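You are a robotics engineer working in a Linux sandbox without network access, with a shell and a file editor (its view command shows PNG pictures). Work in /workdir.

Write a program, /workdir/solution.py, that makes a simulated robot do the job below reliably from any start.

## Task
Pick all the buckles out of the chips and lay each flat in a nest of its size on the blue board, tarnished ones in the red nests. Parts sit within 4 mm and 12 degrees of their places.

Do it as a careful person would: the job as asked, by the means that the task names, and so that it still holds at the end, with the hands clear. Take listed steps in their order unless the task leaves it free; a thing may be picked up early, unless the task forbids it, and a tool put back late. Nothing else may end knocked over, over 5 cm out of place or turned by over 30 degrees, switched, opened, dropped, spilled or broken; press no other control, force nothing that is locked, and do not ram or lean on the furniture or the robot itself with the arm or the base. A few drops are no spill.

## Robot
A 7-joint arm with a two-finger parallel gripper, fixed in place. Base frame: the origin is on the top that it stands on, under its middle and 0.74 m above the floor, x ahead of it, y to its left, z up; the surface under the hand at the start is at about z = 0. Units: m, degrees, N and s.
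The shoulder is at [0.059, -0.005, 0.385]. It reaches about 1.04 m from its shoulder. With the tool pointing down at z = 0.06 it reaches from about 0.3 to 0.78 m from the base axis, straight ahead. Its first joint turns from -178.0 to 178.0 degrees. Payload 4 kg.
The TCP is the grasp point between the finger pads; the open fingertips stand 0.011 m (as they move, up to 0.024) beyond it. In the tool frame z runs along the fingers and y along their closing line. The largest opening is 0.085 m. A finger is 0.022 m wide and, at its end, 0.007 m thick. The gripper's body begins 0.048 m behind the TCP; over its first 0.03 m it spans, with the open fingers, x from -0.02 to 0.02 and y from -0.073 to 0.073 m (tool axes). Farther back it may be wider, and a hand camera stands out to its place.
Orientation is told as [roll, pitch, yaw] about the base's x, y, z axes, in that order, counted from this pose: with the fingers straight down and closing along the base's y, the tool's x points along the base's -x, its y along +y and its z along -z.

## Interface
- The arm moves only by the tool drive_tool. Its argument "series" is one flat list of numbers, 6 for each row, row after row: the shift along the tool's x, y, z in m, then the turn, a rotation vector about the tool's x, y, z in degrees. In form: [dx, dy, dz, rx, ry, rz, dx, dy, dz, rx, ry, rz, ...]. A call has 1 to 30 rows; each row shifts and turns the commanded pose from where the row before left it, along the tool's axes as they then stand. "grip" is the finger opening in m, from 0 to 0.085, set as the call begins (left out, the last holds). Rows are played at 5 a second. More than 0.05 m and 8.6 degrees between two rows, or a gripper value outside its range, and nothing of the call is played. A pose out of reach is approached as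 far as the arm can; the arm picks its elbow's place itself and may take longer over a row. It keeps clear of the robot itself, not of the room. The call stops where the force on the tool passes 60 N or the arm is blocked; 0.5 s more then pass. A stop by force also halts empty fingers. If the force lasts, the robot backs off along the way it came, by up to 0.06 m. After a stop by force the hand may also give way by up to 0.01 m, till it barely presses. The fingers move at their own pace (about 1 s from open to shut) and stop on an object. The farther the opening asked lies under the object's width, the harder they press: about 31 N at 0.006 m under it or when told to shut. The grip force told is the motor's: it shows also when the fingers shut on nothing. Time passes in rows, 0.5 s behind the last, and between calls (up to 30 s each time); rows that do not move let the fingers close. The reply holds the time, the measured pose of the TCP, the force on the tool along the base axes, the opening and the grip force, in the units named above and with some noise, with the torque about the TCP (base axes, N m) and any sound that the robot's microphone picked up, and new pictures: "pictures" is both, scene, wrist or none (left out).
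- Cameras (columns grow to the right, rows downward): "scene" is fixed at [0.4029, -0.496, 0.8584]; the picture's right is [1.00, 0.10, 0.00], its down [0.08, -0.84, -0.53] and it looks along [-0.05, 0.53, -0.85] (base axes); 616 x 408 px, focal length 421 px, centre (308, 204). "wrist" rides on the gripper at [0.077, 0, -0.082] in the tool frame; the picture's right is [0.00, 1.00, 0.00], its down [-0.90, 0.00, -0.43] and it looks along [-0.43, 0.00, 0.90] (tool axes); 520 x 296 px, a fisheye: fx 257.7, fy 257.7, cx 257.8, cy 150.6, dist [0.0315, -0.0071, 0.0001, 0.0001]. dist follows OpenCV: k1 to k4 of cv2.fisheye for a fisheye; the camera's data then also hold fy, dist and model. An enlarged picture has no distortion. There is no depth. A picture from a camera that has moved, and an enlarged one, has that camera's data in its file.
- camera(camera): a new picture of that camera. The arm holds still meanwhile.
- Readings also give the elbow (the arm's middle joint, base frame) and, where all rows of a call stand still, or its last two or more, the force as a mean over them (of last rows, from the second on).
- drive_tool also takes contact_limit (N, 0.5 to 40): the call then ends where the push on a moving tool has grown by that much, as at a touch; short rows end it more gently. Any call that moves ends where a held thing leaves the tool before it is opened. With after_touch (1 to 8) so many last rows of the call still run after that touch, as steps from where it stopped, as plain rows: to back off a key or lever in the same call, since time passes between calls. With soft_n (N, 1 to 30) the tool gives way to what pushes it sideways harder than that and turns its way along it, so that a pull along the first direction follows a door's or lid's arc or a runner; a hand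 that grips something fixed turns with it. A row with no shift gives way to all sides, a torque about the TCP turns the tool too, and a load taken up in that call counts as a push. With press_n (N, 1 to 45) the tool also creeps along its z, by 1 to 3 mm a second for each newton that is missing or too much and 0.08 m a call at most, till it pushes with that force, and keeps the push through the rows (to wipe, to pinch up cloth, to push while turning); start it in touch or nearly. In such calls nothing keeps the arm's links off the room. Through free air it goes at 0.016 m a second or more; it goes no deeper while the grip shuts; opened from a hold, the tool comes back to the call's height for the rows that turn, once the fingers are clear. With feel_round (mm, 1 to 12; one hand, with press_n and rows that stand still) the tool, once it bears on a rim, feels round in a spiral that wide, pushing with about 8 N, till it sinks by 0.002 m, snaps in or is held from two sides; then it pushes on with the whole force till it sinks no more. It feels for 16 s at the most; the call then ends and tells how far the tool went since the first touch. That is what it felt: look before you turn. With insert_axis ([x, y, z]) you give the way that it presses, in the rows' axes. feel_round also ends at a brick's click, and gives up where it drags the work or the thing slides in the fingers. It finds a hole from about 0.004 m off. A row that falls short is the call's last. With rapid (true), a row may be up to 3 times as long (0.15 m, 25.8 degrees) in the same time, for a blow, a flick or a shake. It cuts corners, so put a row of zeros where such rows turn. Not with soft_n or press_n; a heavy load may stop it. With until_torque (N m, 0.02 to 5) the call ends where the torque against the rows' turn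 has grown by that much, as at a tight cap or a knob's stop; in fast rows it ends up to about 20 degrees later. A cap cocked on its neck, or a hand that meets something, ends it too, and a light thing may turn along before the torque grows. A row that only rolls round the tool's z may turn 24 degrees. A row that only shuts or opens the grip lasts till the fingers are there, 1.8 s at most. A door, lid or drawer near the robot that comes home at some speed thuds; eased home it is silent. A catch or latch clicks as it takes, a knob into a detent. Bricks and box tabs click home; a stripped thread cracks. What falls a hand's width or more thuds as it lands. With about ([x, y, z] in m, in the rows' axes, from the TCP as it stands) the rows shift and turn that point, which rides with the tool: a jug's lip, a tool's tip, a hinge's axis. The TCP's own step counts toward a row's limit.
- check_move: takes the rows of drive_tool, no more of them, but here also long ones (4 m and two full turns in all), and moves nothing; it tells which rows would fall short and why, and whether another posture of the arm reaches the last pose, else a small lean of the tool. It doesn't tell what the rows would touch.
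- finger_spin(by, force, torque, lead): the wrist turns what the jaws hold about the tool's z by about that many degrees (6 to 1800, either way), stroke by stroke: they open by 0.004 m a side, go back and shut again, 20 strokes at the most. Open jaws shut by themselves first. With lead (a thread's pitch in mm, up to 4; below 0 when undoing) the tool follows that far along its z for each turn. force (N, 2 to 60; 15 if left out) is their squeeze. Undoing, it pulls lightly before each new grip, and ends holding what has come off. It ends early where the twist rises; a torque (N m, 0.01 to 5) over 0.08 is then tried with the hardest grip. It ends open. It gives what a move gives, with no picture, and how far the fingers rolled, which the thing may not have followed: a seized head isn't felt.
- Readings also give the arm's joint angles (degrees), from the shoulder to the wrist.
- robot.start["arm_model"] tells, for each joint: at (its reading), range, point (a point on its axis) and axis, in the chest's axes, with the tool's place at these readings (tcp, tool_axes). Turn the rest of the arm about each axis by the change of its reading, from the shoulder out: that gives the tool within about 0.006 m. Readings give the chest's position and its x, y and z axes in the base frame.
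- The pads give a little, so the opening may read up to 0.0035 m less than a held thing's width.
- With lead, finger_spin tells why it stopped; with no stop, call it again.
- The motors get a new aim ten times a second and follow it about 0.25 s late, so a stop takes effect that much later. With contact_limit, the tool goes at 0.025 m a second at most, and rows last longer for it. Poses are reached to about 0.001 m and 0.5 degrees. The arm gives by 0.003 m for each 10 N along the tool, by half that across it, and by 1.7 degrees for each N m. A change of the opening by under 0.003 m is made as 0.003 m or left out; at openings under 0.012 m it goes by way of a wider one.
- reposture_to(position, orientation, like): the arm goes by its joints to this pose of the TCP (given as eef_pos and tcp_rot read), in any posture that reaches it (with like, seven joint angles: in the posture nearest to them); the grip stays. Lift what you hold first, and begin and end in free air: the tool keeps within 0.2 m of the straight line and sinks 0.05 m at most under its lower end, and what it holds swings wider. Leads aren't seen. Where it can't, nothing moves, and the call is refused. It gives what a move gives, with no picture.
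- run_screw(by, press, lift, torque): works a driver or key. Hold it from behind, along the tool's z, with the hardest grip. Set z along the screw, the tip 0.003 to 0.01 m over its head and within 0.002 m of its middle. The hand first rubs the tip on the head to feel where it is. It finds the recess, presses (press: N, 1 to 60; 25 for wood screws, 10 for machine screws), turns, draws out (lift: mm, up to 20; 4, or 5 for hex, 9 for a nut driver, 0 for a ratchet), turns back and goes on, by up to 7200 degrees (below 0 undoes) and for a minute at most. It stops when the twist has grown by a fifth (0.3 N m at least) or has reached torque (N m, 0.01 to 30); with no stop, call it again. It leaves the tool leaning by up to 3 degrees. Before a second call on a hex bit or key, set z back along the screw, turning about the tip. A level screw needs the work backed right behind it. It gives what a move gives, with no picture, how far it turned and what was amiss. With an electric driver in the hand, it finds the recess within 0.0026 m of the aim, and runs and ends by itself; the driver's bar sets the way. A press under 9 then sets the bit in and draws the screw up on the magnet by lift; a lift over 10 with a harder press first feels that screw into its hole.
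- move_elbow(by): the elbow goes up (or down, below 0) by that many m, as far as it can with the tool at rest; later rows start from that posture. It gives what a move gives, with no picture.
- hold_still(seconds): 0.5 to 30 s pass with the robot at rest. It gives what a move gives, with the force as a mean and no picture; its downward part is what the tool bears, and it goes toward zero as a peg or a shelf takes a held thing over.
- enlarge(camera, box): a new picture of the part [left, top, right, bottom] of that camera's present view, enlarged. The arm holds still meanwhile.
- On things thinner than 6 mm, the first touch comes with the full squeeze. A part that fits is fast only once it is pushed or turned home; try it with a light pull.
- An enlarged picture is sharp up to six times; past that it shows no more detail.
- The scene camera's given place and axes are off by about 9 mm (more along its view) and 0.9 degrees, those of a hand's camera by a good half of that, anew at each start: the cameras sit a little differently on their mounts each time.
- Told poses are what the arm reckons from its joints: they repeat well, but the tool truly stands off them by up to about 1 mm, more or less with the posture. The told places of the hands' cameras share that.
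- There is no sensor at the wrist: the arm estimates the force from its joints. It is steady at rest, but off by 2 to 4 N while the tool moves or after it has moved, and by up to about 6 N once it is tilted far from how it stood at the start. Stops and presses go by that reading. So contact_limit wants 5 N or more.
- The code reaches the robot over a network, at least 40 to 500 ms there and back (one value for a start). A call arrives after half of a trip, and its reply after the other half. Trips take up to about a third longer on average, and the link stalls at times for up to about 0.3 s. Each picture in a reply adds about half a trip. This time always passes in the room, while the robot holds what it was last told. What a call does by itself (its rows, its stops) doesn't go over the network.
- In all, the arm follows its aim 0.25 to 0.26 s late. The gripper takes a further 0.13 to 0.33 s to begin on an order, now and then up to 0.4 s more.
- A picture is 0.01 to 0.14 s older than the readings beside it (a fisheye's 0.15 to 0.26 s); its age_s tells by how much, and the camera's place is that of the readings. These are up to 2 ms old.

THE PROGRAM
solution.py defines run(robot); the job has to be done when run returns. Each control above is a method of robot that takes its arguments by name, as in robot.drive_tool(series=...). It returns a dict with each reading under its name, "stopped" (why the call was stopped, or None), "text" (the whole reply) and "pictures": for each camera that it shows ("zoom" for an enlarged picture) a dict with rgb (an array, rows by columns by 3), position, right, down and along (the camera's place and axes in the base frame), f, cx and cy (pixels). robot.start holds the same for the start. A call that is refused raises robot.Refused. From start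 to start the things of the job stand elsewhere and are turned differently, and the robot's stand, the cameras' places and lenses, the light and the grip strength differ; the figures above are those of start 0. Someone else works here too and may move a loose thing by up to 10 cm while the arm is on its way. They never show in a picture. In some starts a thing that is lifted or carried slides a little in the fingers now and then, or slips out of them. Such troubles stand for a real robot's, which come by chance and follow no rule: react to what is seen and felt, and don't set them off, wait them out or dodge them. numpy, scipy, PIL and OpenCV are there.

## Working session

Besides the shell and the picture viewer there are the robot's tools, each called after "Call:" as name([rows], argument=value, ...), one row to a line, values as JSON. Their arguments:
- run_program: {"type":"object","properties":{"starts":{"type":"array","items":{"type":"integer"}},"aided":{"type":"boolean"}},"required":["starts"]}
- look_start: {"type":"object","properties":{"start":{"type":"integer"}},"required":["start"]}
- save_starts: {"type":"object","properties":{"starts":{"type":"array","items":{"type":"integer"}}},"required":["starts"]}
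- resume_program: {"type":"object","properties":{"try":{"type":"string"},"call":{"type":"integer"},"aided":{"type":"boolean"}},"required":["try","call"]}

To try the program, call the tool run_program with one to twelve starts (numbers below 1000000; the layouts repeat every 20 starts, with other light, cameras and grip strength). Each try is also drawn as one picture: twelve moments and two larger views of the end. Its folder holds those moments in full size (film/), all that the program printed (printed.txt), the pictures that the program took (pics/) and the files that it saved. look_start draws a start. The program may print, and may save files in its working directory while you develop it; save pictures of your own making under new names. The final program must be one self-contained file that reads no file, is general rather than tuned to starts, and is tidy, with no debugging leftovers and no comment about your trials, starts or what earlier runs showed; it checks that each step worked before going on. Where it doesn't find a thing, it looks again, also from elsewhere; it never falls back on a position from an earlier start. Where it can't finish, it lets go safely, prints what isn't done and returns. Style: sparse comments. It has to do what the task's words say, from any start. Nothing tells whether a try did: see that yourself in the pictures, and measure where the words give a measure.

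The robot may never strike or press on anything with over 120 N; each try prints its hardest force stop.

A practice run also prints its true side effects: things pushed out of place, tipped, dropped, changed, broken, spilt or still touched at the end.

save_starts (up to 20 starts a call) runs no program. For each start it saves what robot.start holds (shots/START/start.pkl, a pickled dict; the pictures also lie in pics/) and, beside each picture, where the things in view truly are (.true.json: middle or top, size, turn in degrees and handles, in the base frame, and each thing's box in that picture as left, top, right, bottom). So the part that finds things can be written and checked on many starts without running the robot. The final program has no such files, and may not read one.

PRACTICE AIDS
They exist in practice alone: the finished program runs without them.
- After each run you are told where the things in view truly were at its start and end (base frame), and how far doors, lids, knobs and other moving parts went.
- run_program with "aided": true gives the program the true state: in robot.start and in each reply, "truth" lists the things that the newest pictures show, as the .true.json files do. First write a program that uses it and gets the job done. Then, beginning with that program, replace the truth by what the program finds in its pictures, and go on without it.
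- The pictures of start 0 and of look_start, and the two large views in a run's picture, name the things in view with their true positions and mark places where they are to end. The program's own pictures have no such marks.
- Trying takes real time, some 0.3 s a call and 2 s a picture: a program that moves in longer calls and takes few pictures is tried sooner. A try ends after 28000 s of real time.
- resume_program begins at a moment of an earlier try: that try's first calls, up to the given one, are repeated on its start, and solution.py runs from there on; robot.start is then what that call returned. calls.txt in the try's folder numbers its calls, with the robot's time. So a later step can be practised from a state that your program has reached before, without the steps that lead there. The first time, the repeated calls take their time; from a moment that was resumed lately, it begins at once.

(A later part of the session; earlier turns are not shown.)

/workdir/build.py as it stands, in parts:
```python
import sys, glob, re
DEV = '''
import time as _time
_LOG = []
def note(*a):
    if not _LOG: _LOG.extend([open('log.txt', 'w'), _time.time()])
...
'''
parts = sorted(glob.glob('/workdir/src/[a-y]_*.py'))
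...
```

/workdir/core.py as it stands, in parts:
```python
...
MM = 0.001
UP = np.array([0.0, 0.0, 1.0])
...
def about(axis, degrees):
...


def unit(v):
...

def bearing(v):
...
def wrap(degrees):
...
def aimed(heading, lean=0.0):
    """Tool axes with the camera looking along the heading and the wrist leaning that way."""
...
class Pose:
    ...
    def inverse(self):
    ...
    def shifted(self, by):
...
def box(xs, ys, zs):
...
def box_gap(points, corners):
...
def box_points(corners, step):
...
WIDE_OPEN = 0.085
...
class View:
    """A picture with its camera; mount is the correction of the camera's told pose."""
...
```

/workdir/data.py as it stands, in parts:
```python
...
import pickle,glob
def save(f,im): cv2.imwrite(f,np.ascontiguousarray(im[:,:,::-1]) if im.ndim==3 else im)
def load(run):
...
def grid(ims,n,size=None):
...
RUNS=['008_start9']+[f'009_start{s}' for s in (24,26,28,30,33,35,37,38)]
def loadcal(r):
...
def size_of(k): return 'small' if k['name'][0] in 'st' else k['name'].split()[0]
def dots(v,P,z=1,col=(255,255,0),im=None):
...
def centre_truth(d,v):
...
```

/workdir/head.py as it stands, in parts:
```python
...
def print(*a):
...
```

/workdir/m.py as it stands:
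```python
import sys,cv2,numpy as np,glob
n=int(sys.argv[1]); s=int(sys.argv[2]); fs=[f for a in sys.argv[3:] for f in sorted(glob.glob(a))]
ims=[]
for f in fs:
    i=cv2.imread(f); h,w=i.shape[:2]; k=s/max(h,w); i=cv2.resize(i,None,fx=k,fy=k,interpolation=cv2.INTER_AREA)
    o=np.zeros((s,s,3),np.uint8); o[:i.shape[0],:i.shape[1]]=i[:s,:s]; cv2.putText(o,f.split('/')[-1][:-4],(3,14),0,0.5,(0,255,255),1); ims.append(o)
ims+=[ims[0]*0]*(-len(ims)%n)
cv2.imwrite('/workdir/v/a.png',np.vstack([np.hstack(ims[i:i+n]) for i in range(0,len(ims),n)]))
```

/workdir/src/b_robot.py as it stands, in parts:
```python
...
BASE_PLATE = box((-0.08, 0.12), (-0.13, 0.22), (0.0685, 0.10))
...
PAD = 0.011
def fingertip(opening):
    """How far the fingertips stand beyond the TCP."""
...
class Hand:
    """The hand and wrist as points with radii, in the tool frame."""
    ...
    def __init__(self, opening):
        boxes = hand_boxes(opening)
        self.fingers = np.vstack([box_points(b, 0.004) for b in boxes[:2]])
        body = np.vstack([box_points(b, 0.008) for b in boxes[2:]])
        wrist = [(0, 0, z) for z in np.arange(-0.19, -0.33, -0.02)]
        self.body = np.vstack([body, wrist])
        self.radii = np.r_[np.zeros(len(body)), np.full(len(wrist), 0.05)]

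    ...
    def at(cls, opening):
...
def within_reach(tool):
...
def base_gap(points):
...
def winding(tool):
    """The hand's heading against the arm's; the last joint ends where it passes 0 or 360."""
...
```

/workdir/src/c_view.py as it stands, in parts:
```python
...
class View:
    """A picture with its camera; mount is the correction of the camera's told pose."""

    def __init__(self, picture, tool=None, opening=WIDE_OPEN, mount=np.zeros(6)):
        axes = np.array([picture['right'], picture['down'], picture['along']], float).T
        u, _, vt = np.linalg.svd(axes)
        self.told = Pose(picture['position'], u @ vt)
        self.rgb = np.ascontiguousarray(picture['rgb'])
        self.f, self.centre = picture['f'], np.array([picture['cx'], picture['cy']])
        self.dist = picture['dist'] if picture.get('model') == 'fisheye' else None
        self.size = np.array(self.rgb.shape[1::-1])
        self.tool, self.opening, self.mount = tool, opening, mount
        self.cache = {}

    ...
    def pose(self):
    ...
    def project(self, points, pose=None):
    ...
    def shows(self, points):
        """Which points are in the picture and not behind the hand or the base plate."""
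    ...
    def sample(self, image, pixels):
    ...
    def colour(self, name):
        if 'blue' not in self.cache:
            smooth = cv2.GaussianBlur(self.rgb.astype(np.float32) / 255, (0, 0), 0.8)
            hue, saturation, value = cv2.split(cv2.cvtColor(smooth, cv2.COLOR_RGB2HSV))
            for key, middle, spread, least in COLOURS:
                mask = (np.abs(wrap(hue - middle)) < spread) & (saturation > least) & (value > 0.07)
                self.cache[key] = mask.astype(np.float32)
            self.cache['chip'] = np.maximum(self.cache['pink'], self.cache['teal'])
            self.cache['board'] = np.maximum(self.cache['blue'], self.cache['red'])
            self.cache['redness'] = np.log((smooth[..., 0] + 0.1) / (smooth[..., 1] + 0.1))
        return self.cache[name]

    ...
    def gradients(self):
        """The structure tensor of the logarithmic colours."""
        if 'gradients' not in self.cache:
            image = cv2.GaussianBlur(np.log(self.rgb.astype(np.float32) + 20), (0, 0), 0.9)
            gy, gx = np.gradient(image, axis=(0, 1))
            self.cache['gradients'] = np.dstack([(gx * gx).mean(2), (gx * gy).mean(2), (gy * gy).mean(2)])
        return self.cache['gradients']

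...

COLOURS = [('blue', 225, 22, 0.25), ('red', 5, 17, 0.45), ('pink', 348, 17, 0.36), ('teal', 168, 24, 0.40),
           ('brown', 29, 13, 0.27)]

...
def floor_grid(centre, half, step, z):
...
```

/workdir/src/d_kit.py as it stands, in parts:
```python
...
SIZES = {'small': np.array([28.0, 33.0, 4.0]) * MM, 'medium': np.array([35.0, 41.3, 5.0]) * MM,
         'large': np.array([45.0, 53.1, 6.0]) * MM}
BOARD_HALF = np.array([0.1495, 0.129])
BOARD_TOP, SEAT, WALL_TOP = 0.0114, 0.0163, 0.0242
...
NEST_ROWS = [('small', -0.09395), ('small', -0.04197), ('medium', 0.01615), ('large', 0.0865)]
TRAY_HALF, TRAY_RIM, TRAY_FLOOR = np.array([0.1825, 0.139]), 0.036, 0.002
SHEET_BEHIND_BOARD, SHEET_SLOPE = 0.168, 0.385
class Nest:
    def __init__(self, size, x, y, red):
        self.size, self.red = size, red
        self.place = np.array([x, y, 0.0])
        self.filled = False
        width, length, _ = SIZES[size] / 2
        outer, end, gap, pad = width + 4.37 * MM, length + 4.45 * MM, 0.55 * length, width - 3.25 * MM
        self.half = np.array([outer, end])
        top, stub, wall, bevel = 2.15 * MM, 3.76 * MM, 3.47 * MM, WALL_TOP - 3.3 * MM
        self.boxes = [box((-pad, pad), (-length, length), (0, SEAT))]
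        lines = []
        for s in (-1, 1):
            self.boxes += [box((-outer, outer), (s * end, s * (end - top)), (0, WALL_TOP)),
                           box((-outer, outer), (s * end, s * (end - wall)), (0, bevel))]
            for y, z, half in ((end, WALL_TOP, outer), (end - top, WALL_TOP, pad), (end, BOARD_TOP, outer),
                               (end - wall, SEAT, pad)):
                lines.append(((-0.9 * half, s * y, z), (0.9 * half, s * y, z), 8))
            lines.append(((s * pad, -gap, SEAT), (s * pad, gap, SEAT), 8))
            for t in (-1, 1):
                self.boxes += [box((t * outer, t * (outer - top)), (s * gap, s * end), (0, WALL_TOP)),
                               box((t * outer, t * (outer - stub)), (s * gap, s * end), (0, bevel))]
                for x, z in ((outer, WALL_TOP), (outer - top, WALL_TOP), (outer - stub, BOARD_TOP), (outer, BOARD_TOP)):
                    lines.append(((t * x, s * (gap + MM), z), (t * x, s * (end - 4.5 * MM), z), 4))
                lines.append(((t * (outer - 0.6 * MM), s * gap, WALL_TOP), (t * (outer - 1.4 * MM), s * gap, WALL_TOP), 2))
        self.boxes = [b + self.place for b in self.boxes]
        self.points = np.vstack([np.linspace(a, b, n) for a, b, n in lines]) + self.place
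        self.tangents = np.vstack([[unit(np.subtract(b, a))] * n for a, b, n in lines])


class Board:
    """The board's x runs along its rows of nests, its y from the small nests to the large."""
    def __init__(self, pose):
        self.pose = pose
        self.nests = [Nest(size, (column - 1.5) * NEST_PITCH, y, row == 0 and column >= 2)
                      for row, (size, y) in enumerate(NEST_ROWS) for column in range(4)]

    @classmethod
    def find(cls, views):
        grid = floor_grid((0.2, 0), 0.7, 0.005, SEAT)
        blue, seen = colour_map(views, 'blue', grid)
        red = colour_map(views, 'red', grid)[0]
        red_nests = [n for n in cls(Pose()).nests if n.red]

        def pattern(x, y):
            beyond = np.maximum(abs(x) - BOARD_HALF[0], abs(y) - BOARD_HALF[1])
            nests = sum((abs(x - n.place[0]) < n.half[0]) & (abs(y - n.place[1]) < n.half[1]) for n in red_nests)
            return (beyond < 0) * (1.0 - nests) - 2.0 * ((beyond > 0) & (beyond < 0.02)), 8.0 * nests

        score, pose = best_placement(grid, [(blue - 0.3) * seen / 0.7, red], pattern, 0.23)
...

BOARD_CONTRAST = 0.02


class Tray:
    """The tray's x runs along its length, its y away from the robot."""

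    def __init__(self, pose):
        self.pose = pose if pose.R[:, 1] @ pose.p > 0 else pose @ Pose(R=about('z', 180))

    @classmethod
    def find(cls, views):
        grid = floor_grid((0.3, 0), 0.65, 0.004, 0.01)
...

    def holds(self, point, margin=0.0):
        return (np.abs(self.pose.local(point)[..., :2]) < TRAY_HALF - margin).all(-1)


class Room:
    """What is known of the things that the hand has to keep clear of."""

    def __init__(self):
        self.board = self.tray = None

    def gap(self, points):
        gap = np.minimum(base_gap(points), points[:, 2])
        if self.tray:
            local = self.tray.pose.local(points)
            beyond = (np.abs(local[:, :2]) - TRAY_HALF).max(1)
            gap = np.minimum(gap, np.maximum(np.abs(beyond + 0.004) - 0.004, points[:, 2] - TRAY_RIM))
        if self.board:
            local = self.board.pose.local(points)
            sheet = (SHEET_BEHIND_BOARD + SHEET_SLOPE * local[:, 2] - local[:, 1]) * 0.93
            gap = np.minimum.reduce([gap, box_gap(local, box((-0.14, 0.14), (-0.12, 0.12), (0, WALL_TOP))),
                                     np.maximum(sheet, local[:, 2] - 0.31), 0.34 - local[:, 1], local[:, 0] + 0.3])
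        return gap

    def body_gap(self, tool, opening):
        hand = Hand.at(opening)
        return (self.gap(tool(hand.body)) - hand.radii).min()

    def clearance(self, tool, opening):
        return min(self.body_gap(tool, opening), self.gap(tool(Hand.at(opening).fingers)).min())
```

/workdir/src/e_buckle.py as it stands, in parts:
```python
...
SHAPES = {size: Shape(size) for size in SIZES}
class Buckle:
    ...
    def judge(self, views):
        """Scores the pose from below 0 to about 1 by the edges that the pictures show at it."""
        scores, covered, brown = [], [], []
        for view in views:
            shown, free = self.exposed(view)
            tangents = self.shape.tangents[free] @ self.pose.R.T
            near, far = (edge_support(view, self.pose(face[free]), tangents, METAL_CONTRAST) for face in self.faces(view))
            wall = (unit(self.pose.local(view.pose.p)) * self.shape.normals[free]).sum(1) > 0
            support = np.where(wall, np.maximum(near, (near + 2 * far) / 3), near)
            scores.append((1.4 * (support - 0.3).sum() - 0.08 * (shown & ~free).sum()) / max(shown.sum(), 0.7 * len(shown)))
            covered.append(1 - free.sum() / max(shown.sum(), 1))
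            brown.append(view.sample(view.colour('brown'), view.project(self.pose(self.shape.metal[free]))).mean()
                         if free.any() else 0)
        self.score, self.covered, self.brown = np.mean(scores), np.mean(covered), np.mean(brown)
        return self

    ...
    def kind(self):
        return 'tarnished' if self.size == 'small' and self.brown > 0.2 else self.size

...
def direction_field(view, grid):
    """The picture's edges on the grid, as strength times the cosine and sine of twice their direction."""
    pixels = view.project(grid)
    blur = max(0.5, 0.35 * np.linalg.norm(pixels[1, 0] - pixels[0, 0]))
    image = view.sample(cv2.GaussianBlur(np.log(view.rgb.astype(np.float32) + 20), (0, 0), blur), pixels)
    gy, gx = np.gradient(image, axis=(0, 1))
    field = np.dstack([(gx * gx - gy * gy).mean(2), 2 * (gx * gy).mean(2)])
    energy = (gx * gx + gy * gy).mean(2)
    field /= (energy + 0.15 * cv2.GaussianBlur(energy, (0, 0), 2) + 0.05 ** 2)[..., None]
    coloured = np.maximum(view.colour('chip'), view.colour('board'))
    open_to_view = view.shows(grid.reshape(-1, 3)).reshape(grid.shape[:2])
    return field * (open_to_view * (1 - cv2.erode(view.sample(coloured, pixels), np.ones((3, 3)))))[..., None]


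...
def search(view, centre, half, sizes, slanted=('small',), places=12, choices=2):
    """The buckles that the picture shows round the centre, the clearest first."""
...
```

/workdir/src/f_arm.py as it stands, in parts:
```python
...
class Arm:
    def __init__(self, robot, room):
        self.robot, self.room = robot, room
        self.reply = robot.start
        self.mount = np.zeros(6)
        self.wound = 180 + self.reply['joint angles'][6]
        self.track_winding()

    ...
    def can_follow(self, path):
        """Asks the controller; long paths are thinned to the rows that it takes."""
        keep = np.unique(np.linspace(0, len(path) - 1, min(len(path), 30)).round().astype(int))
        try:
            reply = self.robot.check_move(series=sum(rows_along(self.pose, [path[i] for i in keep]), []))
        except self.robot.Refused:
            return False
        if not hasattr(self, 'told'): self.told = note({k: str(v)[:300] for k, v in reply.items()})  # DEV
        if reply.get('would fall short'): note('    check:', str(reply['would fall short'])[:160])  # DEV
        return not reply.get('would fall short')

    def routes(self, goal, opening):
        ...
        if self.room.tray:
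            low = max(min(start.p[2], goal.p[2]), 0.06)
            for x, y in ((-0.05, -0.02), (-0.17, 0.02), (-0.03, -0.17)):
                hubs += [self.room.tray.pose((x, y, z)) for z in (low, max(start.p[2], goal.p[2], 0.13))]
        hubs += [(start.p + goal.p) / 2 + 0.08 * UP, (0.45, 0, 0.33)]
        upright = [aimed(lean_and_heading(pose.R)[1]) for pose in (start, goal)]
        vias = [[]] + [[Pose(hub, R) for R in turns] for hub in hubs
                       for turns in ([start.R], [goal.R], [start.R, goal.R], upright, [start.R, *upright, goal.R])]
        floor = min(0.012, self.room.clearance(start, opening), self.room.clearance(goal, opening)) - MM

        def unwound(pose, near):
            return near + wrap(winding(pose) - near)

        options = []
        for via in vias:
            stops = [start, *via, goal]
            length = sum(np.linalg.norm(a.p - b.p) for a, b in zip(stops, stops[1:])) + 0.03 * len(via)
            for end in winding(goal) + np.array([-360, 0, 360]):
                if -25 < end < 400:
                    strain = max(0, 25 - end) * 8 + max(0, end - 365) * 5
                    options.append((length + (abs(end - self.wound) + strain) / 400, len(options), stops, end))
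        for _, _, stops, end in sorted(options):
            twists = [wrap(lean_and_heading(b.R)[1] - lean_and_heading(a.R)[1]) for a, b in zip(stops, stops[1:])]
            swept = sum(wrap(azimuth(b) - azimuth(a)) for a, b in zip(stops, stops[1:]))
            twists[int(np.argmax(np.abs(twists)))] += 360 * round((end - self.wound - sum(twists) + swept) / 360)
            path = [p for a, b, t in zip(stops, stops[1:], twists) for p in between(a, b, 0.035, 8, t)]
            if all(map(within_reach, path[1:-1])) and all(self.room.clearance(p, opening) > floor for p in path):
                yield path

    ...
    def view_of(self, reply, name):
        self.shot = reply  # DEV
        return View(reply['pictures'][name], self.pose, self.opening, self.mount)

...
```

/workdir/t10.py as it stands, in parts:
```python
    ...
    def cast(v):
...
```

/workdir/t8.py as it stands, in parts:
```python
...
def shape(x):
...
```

View /workdir/v/a.png

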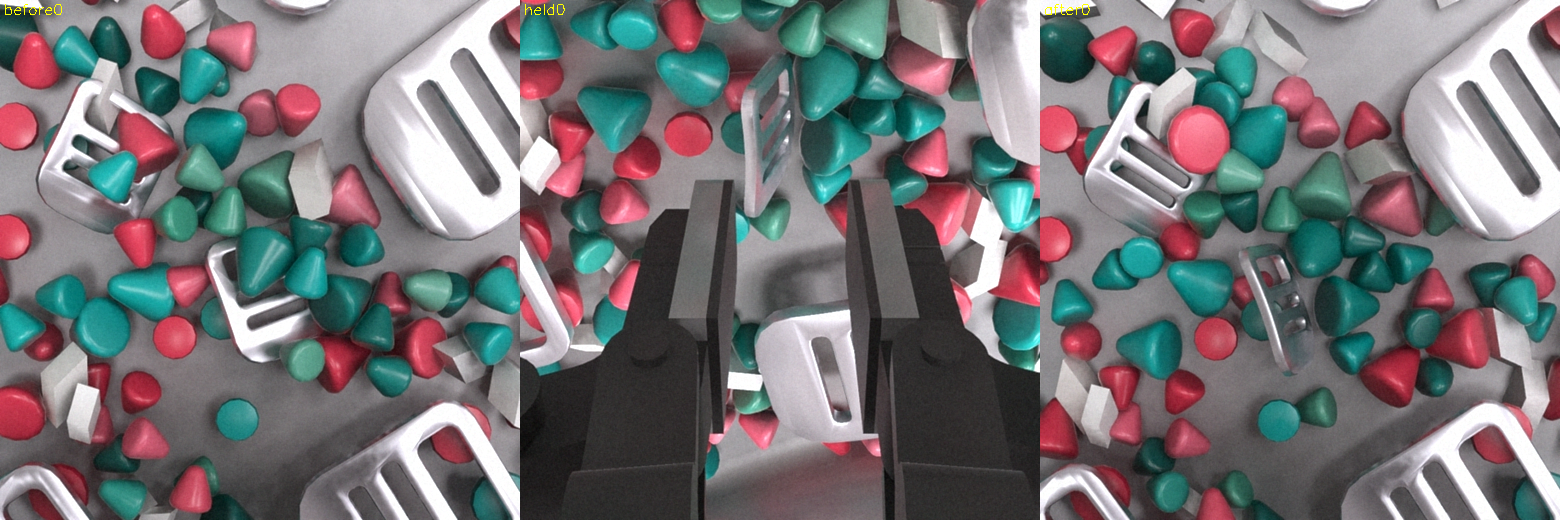

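```bash
cd /workdir && grep -n "stopped in row" runs/010_start24/calls.txt | head -3 | cut -c1-600; head -c 1200 runs/010_start24/calls.txt; python3 - <<'E'
import re
p='src/c_view.py'; s=open(p).read()
s=s.replace('''    """A picture with its camera; mount is the correction of the camera's told pose."""

    def __init__(self, picture, tool=None, opening=WIDE_OPEN, mount=np.zeros(6)):''','''    """A picture with its camera; mount corrects the camera's told pose and gains its colour cast."""

    def __init__(self, picture, tool=None, opening=WIDE_OPEN, mount=np.zeros(6), gains=np.ones(3)):''')
s=s.replace("self.rgb = np.ascontiguousarray(picture['rgb'])","self.rgb = (picture['rgb'] * gains).astype(np.float32)")
s=s.replace("cv2.GaussianBlur(self.rgb.astype(np.float32) / 255, (0, 0), 0.8)","cv2.GaussianBlur(self.rgb / 255, (0, 0), 0.8)")
s=s.replace("np.log(self.rgb.astype(np.float32) + 20)","np.log(self.rgb + 20)")
s=s.replace('''            self.cache['redness'] = np.log((smooth[..., 0] + 0.1) / (smooth[..., 1] + 0.1))
''','''            red, green, blue = cv2.split(np.log(smooth + 0.05))
            self.cache['redness'] = np.log((smooth[..., 0] + 0.1) / (smooth[..., 1] + 0.1))
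            self.cache['tarnish'] = np.minimum((red - blue) / 2, green - blue)
''')
s=s.replace('''COLOURS = [('blue', 225, 22, 0.25), ('red', 5, 17, 0.45), ('pink', 348, 17, 0.36), ('teal', 168, 24, 0.40),
           ('brown', 29, 13, 0.27)]''','''COLOURS = [('blue', 225, 22, 0.25), ('red', 5, 15, 0.45), ('pink', 346, 11, 0.36), ('teal', 168, 24, 0.40)]''')
open(p,'w').write(s)
p='src/e_buckle.py'; s=open(p).read()
s=s.replace("np.log(view.rgb.astype(np.float32) + 20)","np.log(view.rgb + 20)")
s=s.replace("view.colour('brown')","view.colour('tarnish')").replace("self.brown > 0.2","self.brown > 0.045").replace("brown","tarnish")
open(p,'w').write(s)
p='src/d_kit.py'; s=open(p).read()
s=s.replace('''    def holds(self, point, margin=0.0):''','''    def gains(self, views):
        """The factors on red, green and blue that make the tray's floor grey."""
        floor = self.pose(floor_grid((0, 0), 0.11, 0.002, 0.005).reshape(-1, 3))
        colours = np.vstack([view.sample(view.rgb, view.project(floor[view.shows(floor)])) for view in views])
        high, low = colours.max(1), colours.min(1)
        grey = colours[(low > 0.75 * high) & (low > 40) & (high < 235)]
        return np.median(grey.mean(1, keepdims=True) / grey, axis=0) if len(grey) > 100 else np.ones(3)

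    def holds(self, point, margin=0.0):''')
open(p,'w').write(s)
p='data.py'; s=open(p).read()
s=s.replace("def save(f,im): cv2.imwrite(f,np.ascontiguousarray(im[:,:,::-1]) if im.ndim==3 else im)","def save(f,im): cv2.imwrite(f,np.clip(np.ascontiguousarray(im[:,:,::-1]) if im.ndim==3 else im,0,255).astype(np.uint8))")
open(p,'w').write(s)
E
python3 build.py core; cat > t13.py <<'E'
from data import *
for r in RUNS:
    d=loadcal(r); t=Tray(Pose(*d['tray']))
    g=t.gains(d['V']['wide']); g2=t.gains(d['V']['tile'])
    out=[]
    for v in d['V']['close']:
        v.rgb=(v.rgb*g).astype(np.float32); k=centre_truth(d,v)
        b=search(v,np.array(k['centre']),0.014,[size_of(k)],places=3,choices=3)[0]
        out.append(f"{k['name'][:2]} {b.tarnish:.3f} s{b.score:.2f}")
    print(r,g.round(3),g2.round(3),out)
E
python3 t13.py
```

```text
1 0.2 s check_move
2 6.0 s drive_tool
3 6.0 s enlarge
4 6.2 s check_move
5 7.7 s drive_tool
6 9.5 s drive_tool
7 10.8 s drive_tool
8 12.2 s drive_tool
9 13.4 s drive_tool
10 15.0 s drive_tool
11 15.9 s drive_tool
12 17.7 s drive_tool
13 17.8 s enlarge
14 19.2 s drive_tool
15 21.1 s drive_tool
16 21.2 s enlarge
008_start9 [1.048 1.017 0.94 ] [1.05  1.018 0.94 ] ['ta 0.109 s0.28', 'ta 0.105 s0.56']
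009_start24 [0.995 1.017 0.989] [0.989 1.019 0.994] ['ta 0.097 s0.41', 'ta 0.114 s0.77', 'sm -0.037 s0.29', 'sm -0.022 s0.47', 'sm -0.009 s0.29', 'la 0.000 s0.87', 'me -0.001 s0.85', 'sm -0.006 s0.86']
009_start26 [0.996 1.001 1.004] [0.993 1.002 1.006] ['ta 0.094 s0.27', 'ta 0.106 s0.49', 'sm -0.030 s0.45', 'sm -0.026 s0.39', 'la -0.008 s0.81', 'me -0.003 s0.83', 'sm -0.010 s0.89']
009_start28 [0.926 1.022 1.062] [0.921 1.025 1.066] ['sm -0.021 s0.56', 'ta 0.108 s0.80', 'ta 0.109 s0.59', 'sm -0.034 s0.51', 'sm -0.023 s0.60', 'la -0.023 s0.88', 'me -0.015 s0.86', 'sm -0.017 s0.89']
009_start30 [1.027 1.013 0.96 ] [1.032 1.014 0.957] ['ta 0.102 s0.65', 'ta 0.103 s0.55', 'sm -0.007 s0.44', 'sm -0.004 s0.47', 'sm -0.010 s0.41', 'la 0.018 s0.83', 'me 0.020 s0.84', 'sm 0.012 s0.88']
009_start33 [0.953 1.009 1.042] [0.946 1.013 1.049] ['ta 0.111 s0.70', 'ta 0.100 s0.52', 'sm -0.023 s0.34', 'sm -0.021 s0.47', 'la -0.035 s0.79', 'me -0.022 s0.85', 'sm -0.023 s0.82']
009_start35 [1.021 1.012 0.968] [1.017 1.013 0.972] ['ta 0.108 s0.72', 'ta 0.109 s0.61', 'sm -0.013 s0.42', 'la 0.007 s0.84', 'me 0.010 s0.87', 'sm -0.001 s0.89']
009_start37 [0.987 1.005 1.009] [0.981 1.007 1.015] ['sm -0.021 s0.57', 'ta 0.117 s0.56', 'ta 0.116 s0.63', 'sm -0.037 s0.42', 'la -0.009 s0.85', 'me -0.006 s0.86', 'sm -0.010 s0.87']
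009_start38 [0.99  1.013 0.997] [0.984 1.016 1.001] ['sm -0.009 s0.73', 'sm -0.004 s0.78', 'ta 0.098 s0.68', 'ta 0.107 s0.42', 'la -0.004 s0.77', 'me -0.001 s0.84', 'sm -0.007 s0.87']
```

```bash
cd /workdir && python3 - <<'E'
p='src/e_buckle.py'; s=open(p).read()
s=s.replace("self.tarnish > 0.045","self.tarnish > 0.055")
open(p,'w').write(s)

p='src/b_robot.py'; s=open(p).read()
s=s.replace('''        body = np.vstack([box_points(b, 0.008) for b in boxes[2:]])
''','''        ends = np.vstack([box_points(b, 1.5 * MM) for b in boxes[:2]])
        self.tips = ends[ends[:, 2] > fingertip(opening) - 0.013]
        self.soles = ends[ends[:, 2] > fingertip(opening) - 1e-6][::3]
        body = np.vstack([box_points(b, 0.008) for b in boxes[2:]])
''')
open(p,'w').write(s)

p='src/d_kit.py'; s=open(p).read()
s=s.replace('''        self.filled = False
''','''        self.seat = Pose(self.place + (SEAT + SIZES[size][2] / 2) * UP)
        self.kind = 'tarnished' if red else size
        self.filled, self.tries = False, 0
''')
s=s.replace('''                      for row, (size, y) in enumerate(NEST_ROWS) for column in range(4)]

''','''                      for row, (size, y) in enumerate(NEST_ROWS) for column in range(4)]
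        self.relief = np.zeros((RELIEF_CELLS, RELIEF_CELLS), np.float32)
        for corners in [np.array([(*-BOARD_HALF, 0), (*BOARD_HALF, BOARD_TOP)])] + [b for n in self.nests for b in n.boxes]:
            (x0, y0), (x1, y1) = self.cells(corners + [[-0.4 * MM], [0.4 * MM]])
            self.relief[x0:x1 + 1, y0:y1 + 1] = np.maximum(self.relief[x0:x1 + 1, y0:y1 + 1], corners[1, 2])

    @staticmethod
    def cells(local):
        return np.clip(local[:, :2] / (0.25 * MM) + RELIEF_CELLS / 2, 0, RELIEF_CELLS - 1).astype(int)

    def height(self, points):
        return self.relief[tuple(self.cells(self.pose.local(points)).T)]

''')
s=s.replace("TRAY_HALF, TRAY_RIM, TRAY_FLOOR = np.array([0.1825, 0.139]), 0.036, 0.002","RELIEF_CELLS = 1240\nBOARD_CONTRAST = 0.02\nTRAY_HALF, TRAY_RIM, TRAY_FLOOR, CHIP_TOP = np.array([0.1825, 0.139]), 0.036, 0.002, 0.018")
s=s.replace("BOARD_CONTRAST = 0.02\n\n\nclass Tray","class Tray")
i=s.index('class Room:')
s=s[:i]+'''class Room:
    """What is known of the things that the hand has to keep clear of."""

    def __init__(self):
        self.board = self.tray = None

    def ground(self, points):
        """The height of the table, tray or board under the points."""
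        tray = np.where(self.tray.holds(points, 0.011), TRAY_FLOOR, TRAY_RIM * self.tray.holds(points, -0.002))
        return np.maximum(tray, self.board.height(points))

    def rise(self, points):
        """How far the points have to rise to be above the ground."""
        return (self.ground(points) - points[:, 2]).max()

    def gap(self, points):
        gap = np.minimum(base_gap(points), points[:, 2])
        if self.tray:
            beyond = (np.abs(self.tray.pose.local(points)[:, :2]) - TRAY_HALF).max(1)
            gap = np.minimum.reduce([gap, np.maximum(np.abs(beyond + 0.004) - 0.004, points[:, 2] - TRAY_RIM),
                                     np.maximum(beyond, points[:, 2] - CHIP_TOP - 0.008)])
        if self.board:
            local = self.board.pose.local(points)
            sheet = (SHEET_BEHIND_BOARD + SHEET_SLOPE * local[:, 2] - local[:, 1]) * 0.93
            gap = np.minimum.reduce([gap, box_gap(local, box((-0.14, 0.14), (-0.12, 0.12), (0, WALL_TOP))),
                                     box_gap(local, np.array([(*-BOARD_HALF, 0), (*BOARD_HALF, BOARD_TOP)])),
                                     np.maximum(sheet, local[:, 2] - 0.31), 0.34 - local[:, 1], local[:, 0] + 0.3])
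        return gap

    def body_gap(self, tool, opening):
        """The room round all of the hand but the fingers, which only have to keep off the robot."""
        hand = Hand.at(opening)
        return min((self.gap(tool(hand.body)) - hand.radii).min(), base_gap(tool(hand.fingers)).min())

    def clearance(self, tool, opening, load=np.zeros((0, 3))):
        return min(self.body_gap(tool, opening), self.gap(tool(np.vstack([Hand.at(opening).fingers, load]))).min())

    def admits(self, tool, *openings):
        return within_reach(tool) and all(self.body_gap(tool, opening) > 2.6 * MM for opening in openings)


'''
open(p,'w').write(s)

p='src/f_arm.py'; s=open(p).read()
s=s.replace("        self.mount = np.zeros(6)\n","        self.mount, self.gains = np.zeros(6), np.ones(3)\n        self.held = None\n")
s=s.replace("self.pose, self.opening, self.mount)","self.pose, self.opening, self.mount, self.gains)")
s=s.replace('''        floor = min(0.012, self.room.clearance(start, opening), self.room.clearance(goal, opening)) - MM

        def unwound(pose, near):
            return near + wrap(winding(pose) - near)

''','''        load = self.held.pose(self.held.shape.rim[::4]) if self.held else np.zeros((0, 3))
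        floor = min(0.012, *(self.room.clearance(pose, opening, load) for pose in (start, goal))) - MM
''')
s=s.replace("all(self.room.clearance(p, opening) > floor for p in path)","all(self.room.clearance(p, opening, load) > floor for p in path)")
s=s.replace('''        if not hasattr(self, 'told'): self.told = note({k: str(v)[:300] for k, v in reply.items()})  # DEV
''','')
open(p,'w').write(s)
E
cat > src/g_grip.py <<'E'
# ---------------------------------------------------------------- grips

PLAY = 0.007
SQUEEZE = 0.007


class Grip:
    """Where the hand stands in a buckle's frame.

    The fingers close across the heading; their deepest point lies along it from the middle, and sink lower."""

    def __init__(self, size, heading, lean, along, sink):
        rim, R = SHAPES[size].rim, aimed(heading, lean)
        self.size, self.heading, self.lean, self.along, self.sink = size, heading, lean, along, sink
        across = rim @ R[:, 1]
        self.width = np.ptp(across) + 0.25 * MM
        tip = fingertip(self.width)
        deepest = about('z', heading) @ (along, 0, -sink) + R[:, 1] * (across.max() + across.min()) / 2
        self.tool = Pose(deepest - R @ (-PAD * np.clip(lean / 25, -1, 1), 0, tip), R)
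        local = self.tool.local(rim)
        depth = np.minimum(PAD - abs(local[:, 0]), tip - local[:, 2])
        sides = [across > across.max() - 0.2 * MM, across < across.min() + 0.2 * MM]
        self.bite = min(depth[side].max() for side in sides)
        self.span = min((depth[side] > 0.2 * MM).sum() for side in sides) * 0.9 * SHAPES[size].scale

    @property
    def weakness(self):
        return (max(0, 3 - self.bite / MM) + 0.25 * max(0, 8 - self.span / MM)
                + (abs(self.along) / SIZES[self.size][1] * 3) ** 2)

    def __repr__(self):  # DEV
        return f'<grip h {self.heading:.0f} lean {self.lean:.0f} along {self.along / MM:.1f} sink {self.sink / MM:.1f} bite {self.bite / MM:.1f} span {self.span / MM:.1f}>'  # DEV


class Placement:
    """The way of a hand that holds a buckle so into a nest: from far to near, then down to the release."""

    def __init__(self, room, seat, size, hold, width):
        self.way, self.drop = None, np.inf
        seated = seat @ hold.inverse()
        openings = (width, width + PLAY)
        tips = seated(np.vstack([Hand.at(opening).tips for opening in openings]))
        drop = max(room.rise(tips) + 0.4 * MM, 0.4 * MM)
        clear = max(WALL_TOP + 1.5 * MM - min(tips[:, 2].min(), seat.p[2] - SIZES[size][2] / 2), drop)
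        release, near = seated.shifted(drop * UP), seated.shifted(clear * UP)
        if not (room.admits(release, *openings) and room.admits(near, width)):
            return
        for back in (UP, -seated.R[:, 2], unit(-seated.R[:, 2] * (1, 1, 0)), unit(base_exit(seated.p))):
            if all(room.admits(near.shifted(s * back), *openings) for s in (0.01, 0.02, 0.04)):
                far = near.shifted(0.04 * back)
                if room.admits(far.shifted(0.012 * UP), *openings):
                    self.way, self.drop = [far.shifted(0.012 * UP), far, near, release], drop
                    return


def base_exit(point):
    """The shortest way out from under the base plate."""
    room = BASE_PLATE[1] - point
    return np.eye(3)[int(room[1] < room[0])]


def diagonals(size):
    rim = SHAPES[size].upper[:, :2]
    spans = rim[:, None] - rim[None]
    longest = spans.reshape(-1, 2)[np.linalg.norm(spans, axis=2).argmax()]
    return [sign * bearing(longest) + side for sign in (1, -1) for side in (90, -90)]


def table_grips(size):
    """The grips that can be taken of a buckle on the table."""
    half, sink = SIZES[size][1] / 2, SIZES[size][2] / 2 - 0.3 * MM
    grips = [Grip(size, heading, lean, along * half, sink) for heading in (0, 90, 180, 270)
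             for lean in (0, 35, 40, 45, 50, 54, 58, 62, 65) for along in np.arange(-0.75, 0.8, 0.125)]
    grips += [Grip(size, heading, lean, 0, sink) for heading in diagonals(size) for lean in range(45, 68, 2)]
    return [grip for grip in grips if grip.bite > 1.2 * MM]


def nest_grips(room, nest):
    """The table grips with which a buckle gets into the nest, the best first."""
    seat, options = room.board.pose @ nest.seat, []
    for grip in table_grips(nest.size):
        placement = Placement(room, seat, nest.size, grip.tool.inverse(), grip.width)
        if placement.way:
            tightest = min(room.body_gap(tool, grip.width + PLAY) for tool in placement.way)
            options.append((grip.weakness + placement.drop / 0.003 + max(0, grip.lean - 50) / 10
                            + max(0, 0.007 - tightest) / 0.002, grip))
    return [grip for _, grip in sorted(options, key=lambda option: option[0])]


E
python3 build.py core; cat > t14.py <<'E'
from data import *
import time
LAY={'A':(0.1775,0.1987,-45),'B':(0.248,0.1985,-45),'C':(0.141,0.304,-45),'D':(0.086,0.266,0),'E':(0.178,0.269,-45),'F':(0.315,0.115,-90)}
def room_of(l):
    x,y,a=LAY[l]; r=Room(); r.board=Board(Pose((x,y,0),about('z',a))); r.tray=Tray(r.board.pose@Pose((0.372,0.004,0))); return r
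if __name__=='__main__':
  for l in LAY:
    r=room_of(l)
    for i,n in enumerate(r.board.nests):
        seat=r.board.pose@n.seat
        ok=[h for h in (90,270) if Placement(r,seat,n.size,(g:=Grip(n.size,h,0,0,0.003)).tool.inverse(),g.width).way]
        if not ok:
            t=time.time(); gs=nest_grips(r,n)
            print(l,i,n.kind,(seat.p[:2]/MM).round(),len(gs),[(g,round(Placement(r,seat,n.size,g.tool.inverse(),g.width).drop/MM,1)) for g in gs[:2]],round(time.time()-t,1))
        elif len(ok)==1: print(l,i,'only',ok)
E
python3 t14.py
```

```text
A 0 small [ 34. 209.] 0 [] 0.2
A 1 small [ 86. 158.] 0 [] 0.2
A 2 tarnished [137. 107.] 2 [(<grip h 35 lean 57 along 0.0 sink 1.7 bite 1.2 span 1.7>, 8.0), (<grip h 35 lean 59 along 0.0 sink 1.7 bite 1.2 span 1.7>, 8.0)] 0.2
A 3 tarnished [188.  56.] 65 [(<grip h 90 lean 35 along 2.1 sink 1.7 bite 2.1 span 5.0>, 0.4), (<grip h 90 lean 50 along -2.1 sink 1.7 bite 2.2 span 4.5>, 0.4)] 0.9
A 4 small [ 71. 246.] 11 [(<grip h 90 lean 45 along 0.0 sink 1.7 bite 1.9 span 3.9>, 0.4), (<grip h 90 lean 45 along -2.1 sink 1.7 bite 2.0 span 3.9>, 0.7)] 0.4
A 5 small [122. 195.] 2 [(<grip h 35 lean 57 along 0.0 sink 1.7 bite 1.2 span 1.7>, 8.0), (<grip h 35 lean 59 along 0.0 sink 1.7 bite 1.2 span 1.7>, 8.0)] 0.2
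A 6 small [173. 143.] 38 [(<grip h 90 lean 35 along 2.1 sink 1.7 bite 2.1 span 5.0>, 0.4), (<grip h 90 lean 35 along 0.0 sink 1.7 bite 2.3 span 5.0>, 1.3)] 0.6
A 7 small [224.  92.] 40 [(<grip h 90 lean 35 along 2.1 sink 1.7 bite 2.1 span 5.0>, 0.4), (<grip h 90 lean 35 along 0.0 sink 1.7 bite 2.3 span 5.0>, 1.3)] 0.6
A 10 medium [214. 185.] 62 [(<grip h 90 lean 35 along 0.0 sink 2.2 bite 2.9 span 6.3>, 0.4), (<grip h 90 lean 35 along 2.6 sink 2.2 bite 2.7 span 6.3>, 0.4)] 0.9
A 11 medium [265. 134.] 89 [(<grip h 90 lean 35 along 0.0 sink 2.2 bite 2.9 span 6.3>, 0.4), (<grip h 90 lean 35 along 2.6 sink 2.2 bite 2.7 span 6.3>, 0.4)] 1.3
B 0 small [105. 209.] 12 [(<grip h 90 lean 50 along 0.0 sink 1.7 bite 2.1 span 3.9>, 0.5), (<grip h 90 lean 50 along 2.1 sink 1.7 bite 1.9 span 3.9>, 2.4)] 0.5
B 1 small [156. 158.] 49 [(<grip h 90 lean 50 along -2.1 sink 1.7 bite 2.2 span 4.5>, 0.4), (<grip h 90 lean 50 along 0.0 sink 1.7 bite 2.1 span 3.9>, 0.5)] 0.8
B 2 tarnished [207. 107.] 67 [(<grip h 90 lean 35 along 2.1 sink 1.7 bite 2.1 span 5.0>, 0.4), (<grip h 90 lean 50 along -2.1 sink 1.7 bite 2.2 span 4.5>, 0.4)] 1.0
B 3 tarnished [258.  55.] 67 [(<grip h 90 lean 35 along 2.1 sink 1.7 bite 2.1 span 5.0>, 0.4), (<grip h 90 lean 50 along -2.1 sink 1.7 bite 2.2 span 4.5>, 0.4)] 1.0
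B 5 small [193. 194.] 39 [(<grip h 90 lean 35 along 2.1 sink 1.7 bite 2.1 span 5.0>, 0.4), (<grip h 90 lean 35 along 0.0 sink 1.7 bite 2.3 span 5.0>, 1.3)] 0.6
B 6 small [244. 143.] 41 [(<grip h 90 lean 35 along 2.1 sink 1.7 bite 2.1 span 5.0>, 0.4), (<grip h 90 lean 35 along 0.0 sink 1.7 bite 2.3 span 5.0>, 1.3)] 0.7
B 7 small [295.  92.] 58 [(<grip h 90 lean 35 along 2.1 sink 1.7 bite 2.1 span 5.0>, 0.4), (<grip h 90 lean 35 along 0.0 sink 1.7 bite 2.3 span 5.0>, 1.3)] 0.9
C 1 small [ 49. 263.] 60 [(<grip h 90 lean 35 along 2.1 sink 1.7 bite 2.1 span 5.0>, 0.4), (<grip h 90 lean 50 along -2.1 sink 1.7 bite 2.2 span 4.5>, 0.4)] 1.0
C 2 tarnished [100. 212.] 6 [(<grip h 90 lean 50 along 6.2 sink 1.7 bite 2.0 span 3.4>, 5.7), (<grip h 90 lean 50 along 8.2 sink 1.7 bite 2.0 span 2.8>, 7.6)] 0.3
C 3 tarnished [151. 161.] 31 [(<grip h 90 lean 50 along -2.1 sink 1.7 bite 2.2 span 4.5>, 0.4), (<grip h 90 lean 50 along 0.0 sink 1.7 bite 2.1 span 3.9>, 0.5)] 0.6
C 7 small [188. 198.] 38 [(<grip h 90 lean 35 along 2.1 sink 1.7 bite 2.1 span 5.0>, 0.4), (<grip h 90 lean 35 along 0.0 sink 1.7 bite 2.3 span 5.0>, 1.3)] 0.6
D 0 small [-22. 172.] 0 [] 0.2
D 1 small [ 50. 172.] 0 [] 0.2
D 2 tarnished [122. 172.] 0 [] 0.2
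D 3 tarnished [194. 172.] 88 [(<grip h 90 lean 35 along 2.1 sink 1.7 bite 2.1 span 5.0>, 0.4), (<grip h 90 lean 50 along -2.1 sink 1.7 bite 2.2 span 4.5>, 0.4)] 1.3
D 4 small [-22. 224.] 0 [] 0.2
D 5 small [ 50. 224.] 20 [(<grip h 90 lean 35 along 2.1 sink 1.7 bite 2.1 span 5.0>, 0.4), (<grip h 90 lean 40 along 2.1 sink 1.7 bite 2.2 span 3.9>, 0.4)] 0.5
D 6 small [122. 224.] 22 [(<grip h 90 lean 35 along 2.1 sink 1.7 bite 2.1 span 5.0>, 0.4), (<grip h 90 lean 40 along 2.1 sink 1.7 bite 2.2 span 3.9>, 0.4)] 0.5
D 8 only [270]
E 0 only [270]
E 1 small [ 86. 228.] 2 [(<grip h 90 lean 50 along 8.2 sink 1.7 bite 2.0 span 2.8>, 7.6), (<grip h 90 lean 50 along 10.3 sink 1.7 bite 1.2 span 1.1>, 8.0)] 0.3
E 2 tarnished [137. 177.] 10 [(<grip h 90 lean 50 along 2.1 sink 1.7 bite 1.9 span 3.9>, 2.4), (<grip h 90 lean 50 along 6.2 sink 1.7 bite 2.0 span 3.4>, 5.7)] 0.4
E 3 tarnished [188. 126.] 65 [(<grip h 90 lean 35 along 2.1 sink 1.7 bite 2.1 span 5.0>, 0.4), (<grip h 90 lean 50 along -2.1 sink 1.7 bite 2.2 span 4.5>, 0.4)] 0.9
E 6 small [174. 214.] 40 [(<grip h 90 lean 35 along 2.1 sink 1.7 bite 2.1 span 5.0>, 0.4), (<grip h 90 lean 35 along 0.0 sink 1.7 bite 2.3 span 5.0>, 1.3)] 0.6
E 7 small [225. 163.] 40 [(<grip h 90 lean 35 along 2.1 sink 1.7 bite 2.1 span 5.0>, 0.4), (<grip h 90 lean 35 along 0.0 sink 1.7 bite 2.3 span 5.0>, 1.3)] 0.6
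F 1 small [221. 151.] 64 [(<grip h 90 lean 35 along 2.1 sink 1.7 bite 2.1 span 5.0>, 0.4), (<grip h 90 lean 50 along -2.1 sink 1.7 bite 2.2 span 4.5>, 0.4)] 1.0
F 2 tarnished [221.  79.] 66 [(<grip h 90 lean 35 along 2.1 sink 1.7 bite 2.1 span 5.0>, 0.4), (<grip h 90 lean 50 along -2.1 sink 1.7 bite 2.2 span 4.5>, 0.4)] 1.0
F 3 tarnished [221.   7.] 66 [(<grip h 90 lean 35 along 2.1 sink 1.7 bite 2.1 span 5.0>, 0.4), (<grip h 90 lean 50 along -2.1 sink 1.7 bite 2.2 span 4.5>, 0.4)] 0.9
F 6 small [273.  79.] 40 [(<grip h 90 lean 35 along 2.1 sink 1.7 bite 2.1 span 5.0>, 0.4), (<grip h 90 lean 35 along 0.0 sink 1.7 bite 2.3 span 5.0>, 1.3)] 0.6
F 7 small [273.   7.] 40 [(<grip h 90 lean 35 along 2.1 sink 1.7 bite 2.1 span 5.0>, 0.4), (<grip h 90 lean 35 along 0.0 sink 1.7 bite 2.3 span 5.0>, 1.3)] 0.6
```

```bash
cd /workdir && cat > t15.py <<'E'
from t14 import *
r=room_of('D')
for x0 in (0.05,-0.022):
  res=[]
  for w in (0.0,):
    hand=Hand.at(w)
    for h in range(20,150,10):
        for lean in range(40,80,3):
            for roll in range(-40,41,10):
                R=aimed(h,lean)@about('z',roll)
                pts=hand.tips@R.T; low=pts[:,2].min()
                near=pts[pts[:,2]<low+0.002]; front=near[near[:,1].argmin()]
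                best=None
                for y in np.arange(0.215,0.17,-0.001):
                    tool=Pose(np.array([x0,y,WALL_TOP+0.0005])-np.r_[front[:2],low],R)
                    if r.admits(tool,w): best=y
                    elif best: break
                    elif y<0.213: break
                if best: res.append((round(best,4),h,lean,roll))
  print(x0,sorted(res)[:12])
E
python3 t15.py; ls runs/009_start26/pics | grep wrist.png; python3 m.py 2 780 runs/009_start26/pics/000_scene.png runs/009_start26/pics/00[4-9]_wrist.png runs/009_start26/pics/01?_wrist.png
```

```text
0.05 [(0.208, 50, 61, -30), (0.209, 70, 52, -10), (0.209, 110, 52, 10), (0.21, 50, 58, -30), (0.21, 70, 52, -20), (0.21, 90, 49, 0), (0.21, 110, 52, 20), (0.211, 60, 55, -30), (0.211, 60, 55, -20), (0.211, 80, 49, -10), (0.211, 100, 49, 10), (0.211, 120, 55, 20)]
-0.022 [(0.214, 110, 52, 0), (0.215, 100, 49, -10), (0.215, 110, 52, -10)]
000_wrist.png
004_wrist.png
008_wrist.png
012_wrist.png
```

View /workdir/v/a.png

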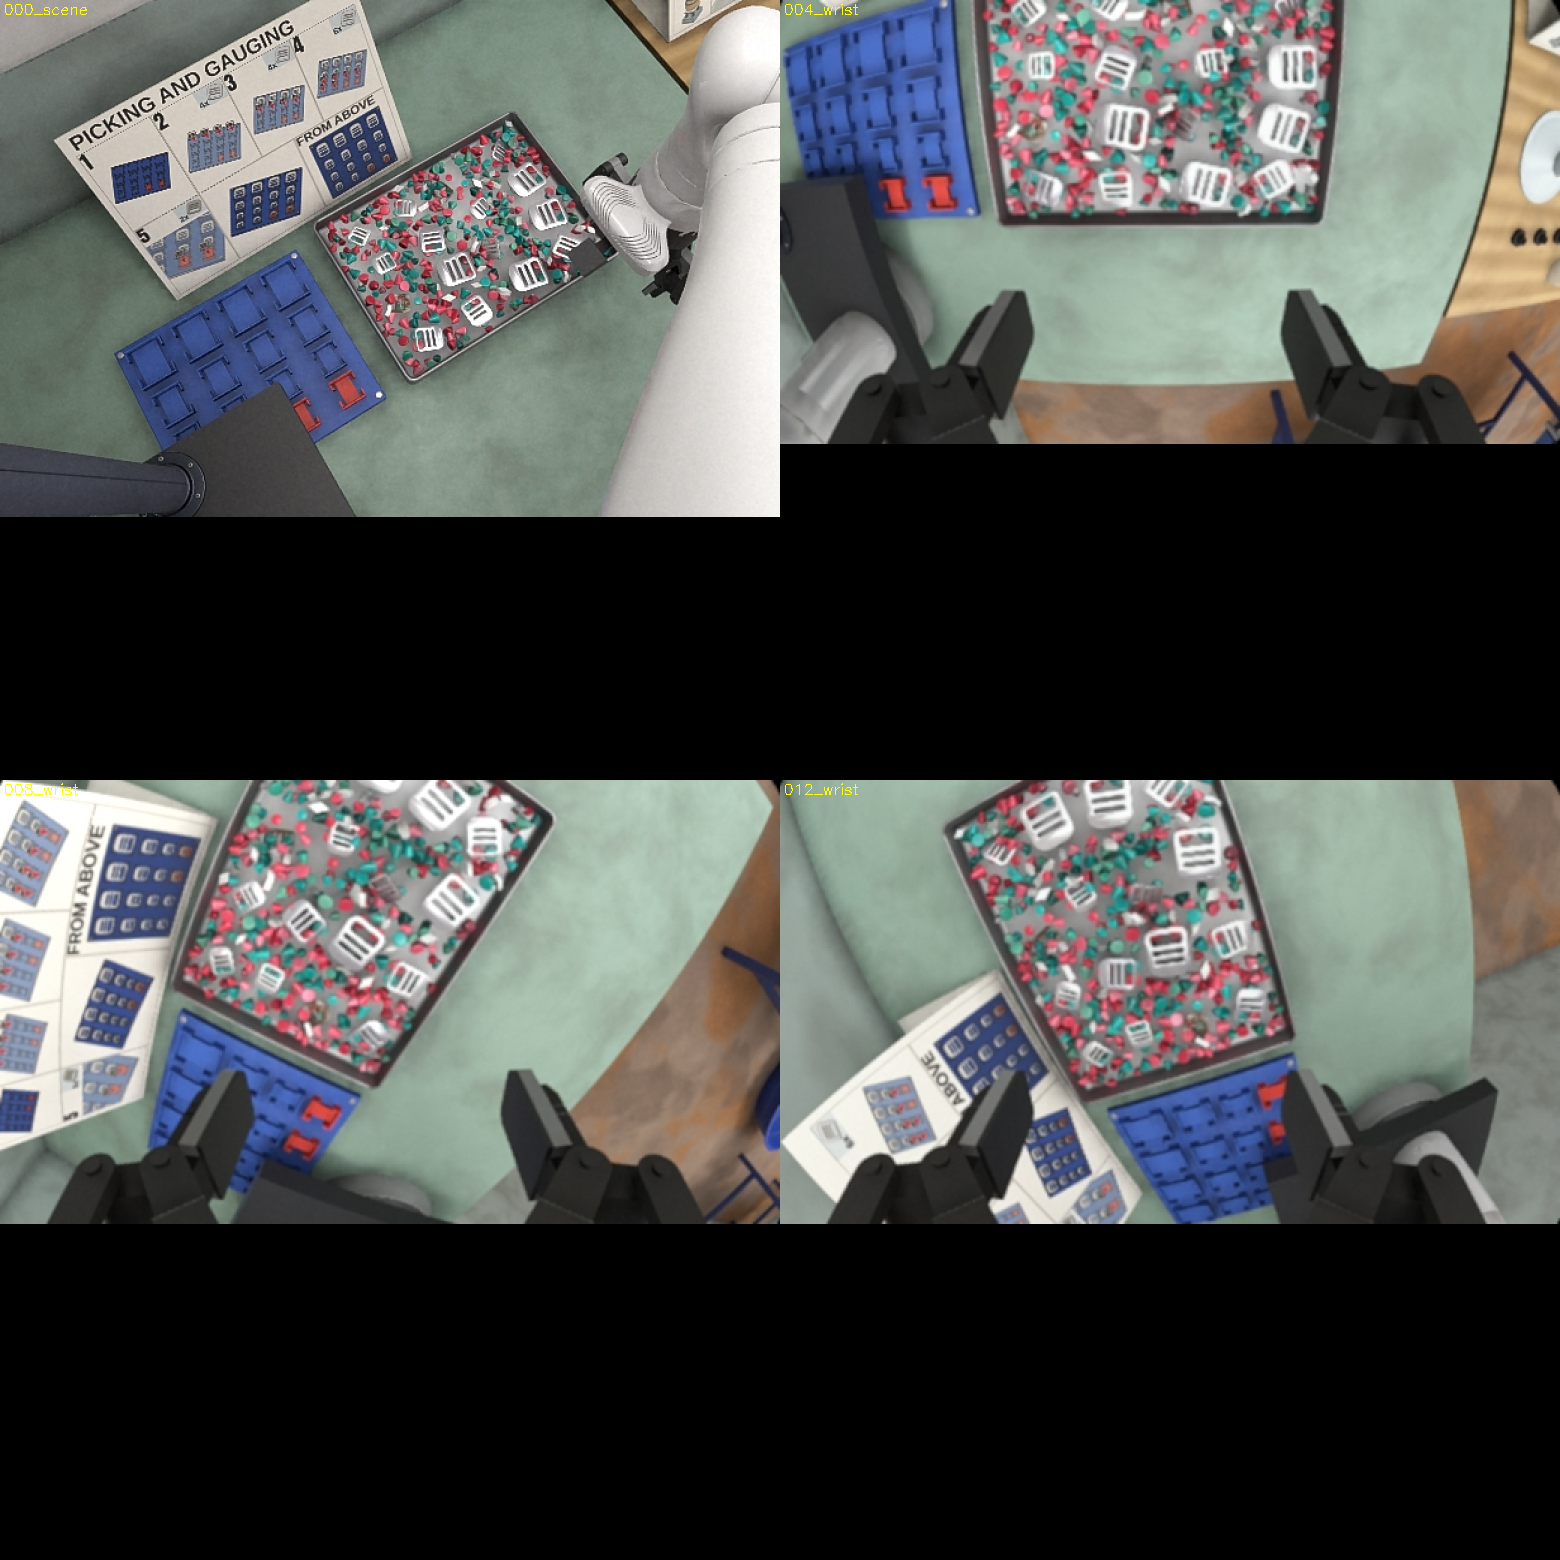

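```bash
cd /workdir && cat > t16.py <<'E'
from t14 import *
import json
from PIL import Image
def pic(f):
    j=json.load(open(f+'.json')); j['rgb']=np.array(Image.open(f+'.png').convert('RGB')); return j
ims=[]
for f,l in (('runs/009_start26/pics/000_scene','D'),('shots/3/pics/000_scene','D'),('shots/16/pics/000_scene','D'),('shots/0/pics/000_scene','A')):
    v=View(pic(f)); r=room_of(l); b=r.board
    P=[box_points(np.array([BASE_PLATE[0]+[0,0,0.0315],BASE_PLATE[1]]),0.01)]
    P=[p[(abs(p[:,0]-0.02)>0.099)|(abs(p[:,1]-0.045)>0.174)] for p in P]
    a=np.linspace(0,6.283,40)
    P+=[np.c_[-0.06+0.05*np.cos(a),0.17+0.05*np.sin(a),0*a+z] for z in (0.10,0.25)]
    P+=[b.pose(np.c_[np.linspace(-0.1,0.4,51),np.full(51,0.168+0.385*z),np.full(51,z)]) for z in (0,0.28)]
    P+=[b.pose(np.array([n.place+SEAT*UP for n in b.nests]))]
    ims.append(dots(v,np.vstack(P),1.3))
save('v/a.png',grid(ims,2))
E
python3 t16.py
```

```text
(no output)
```

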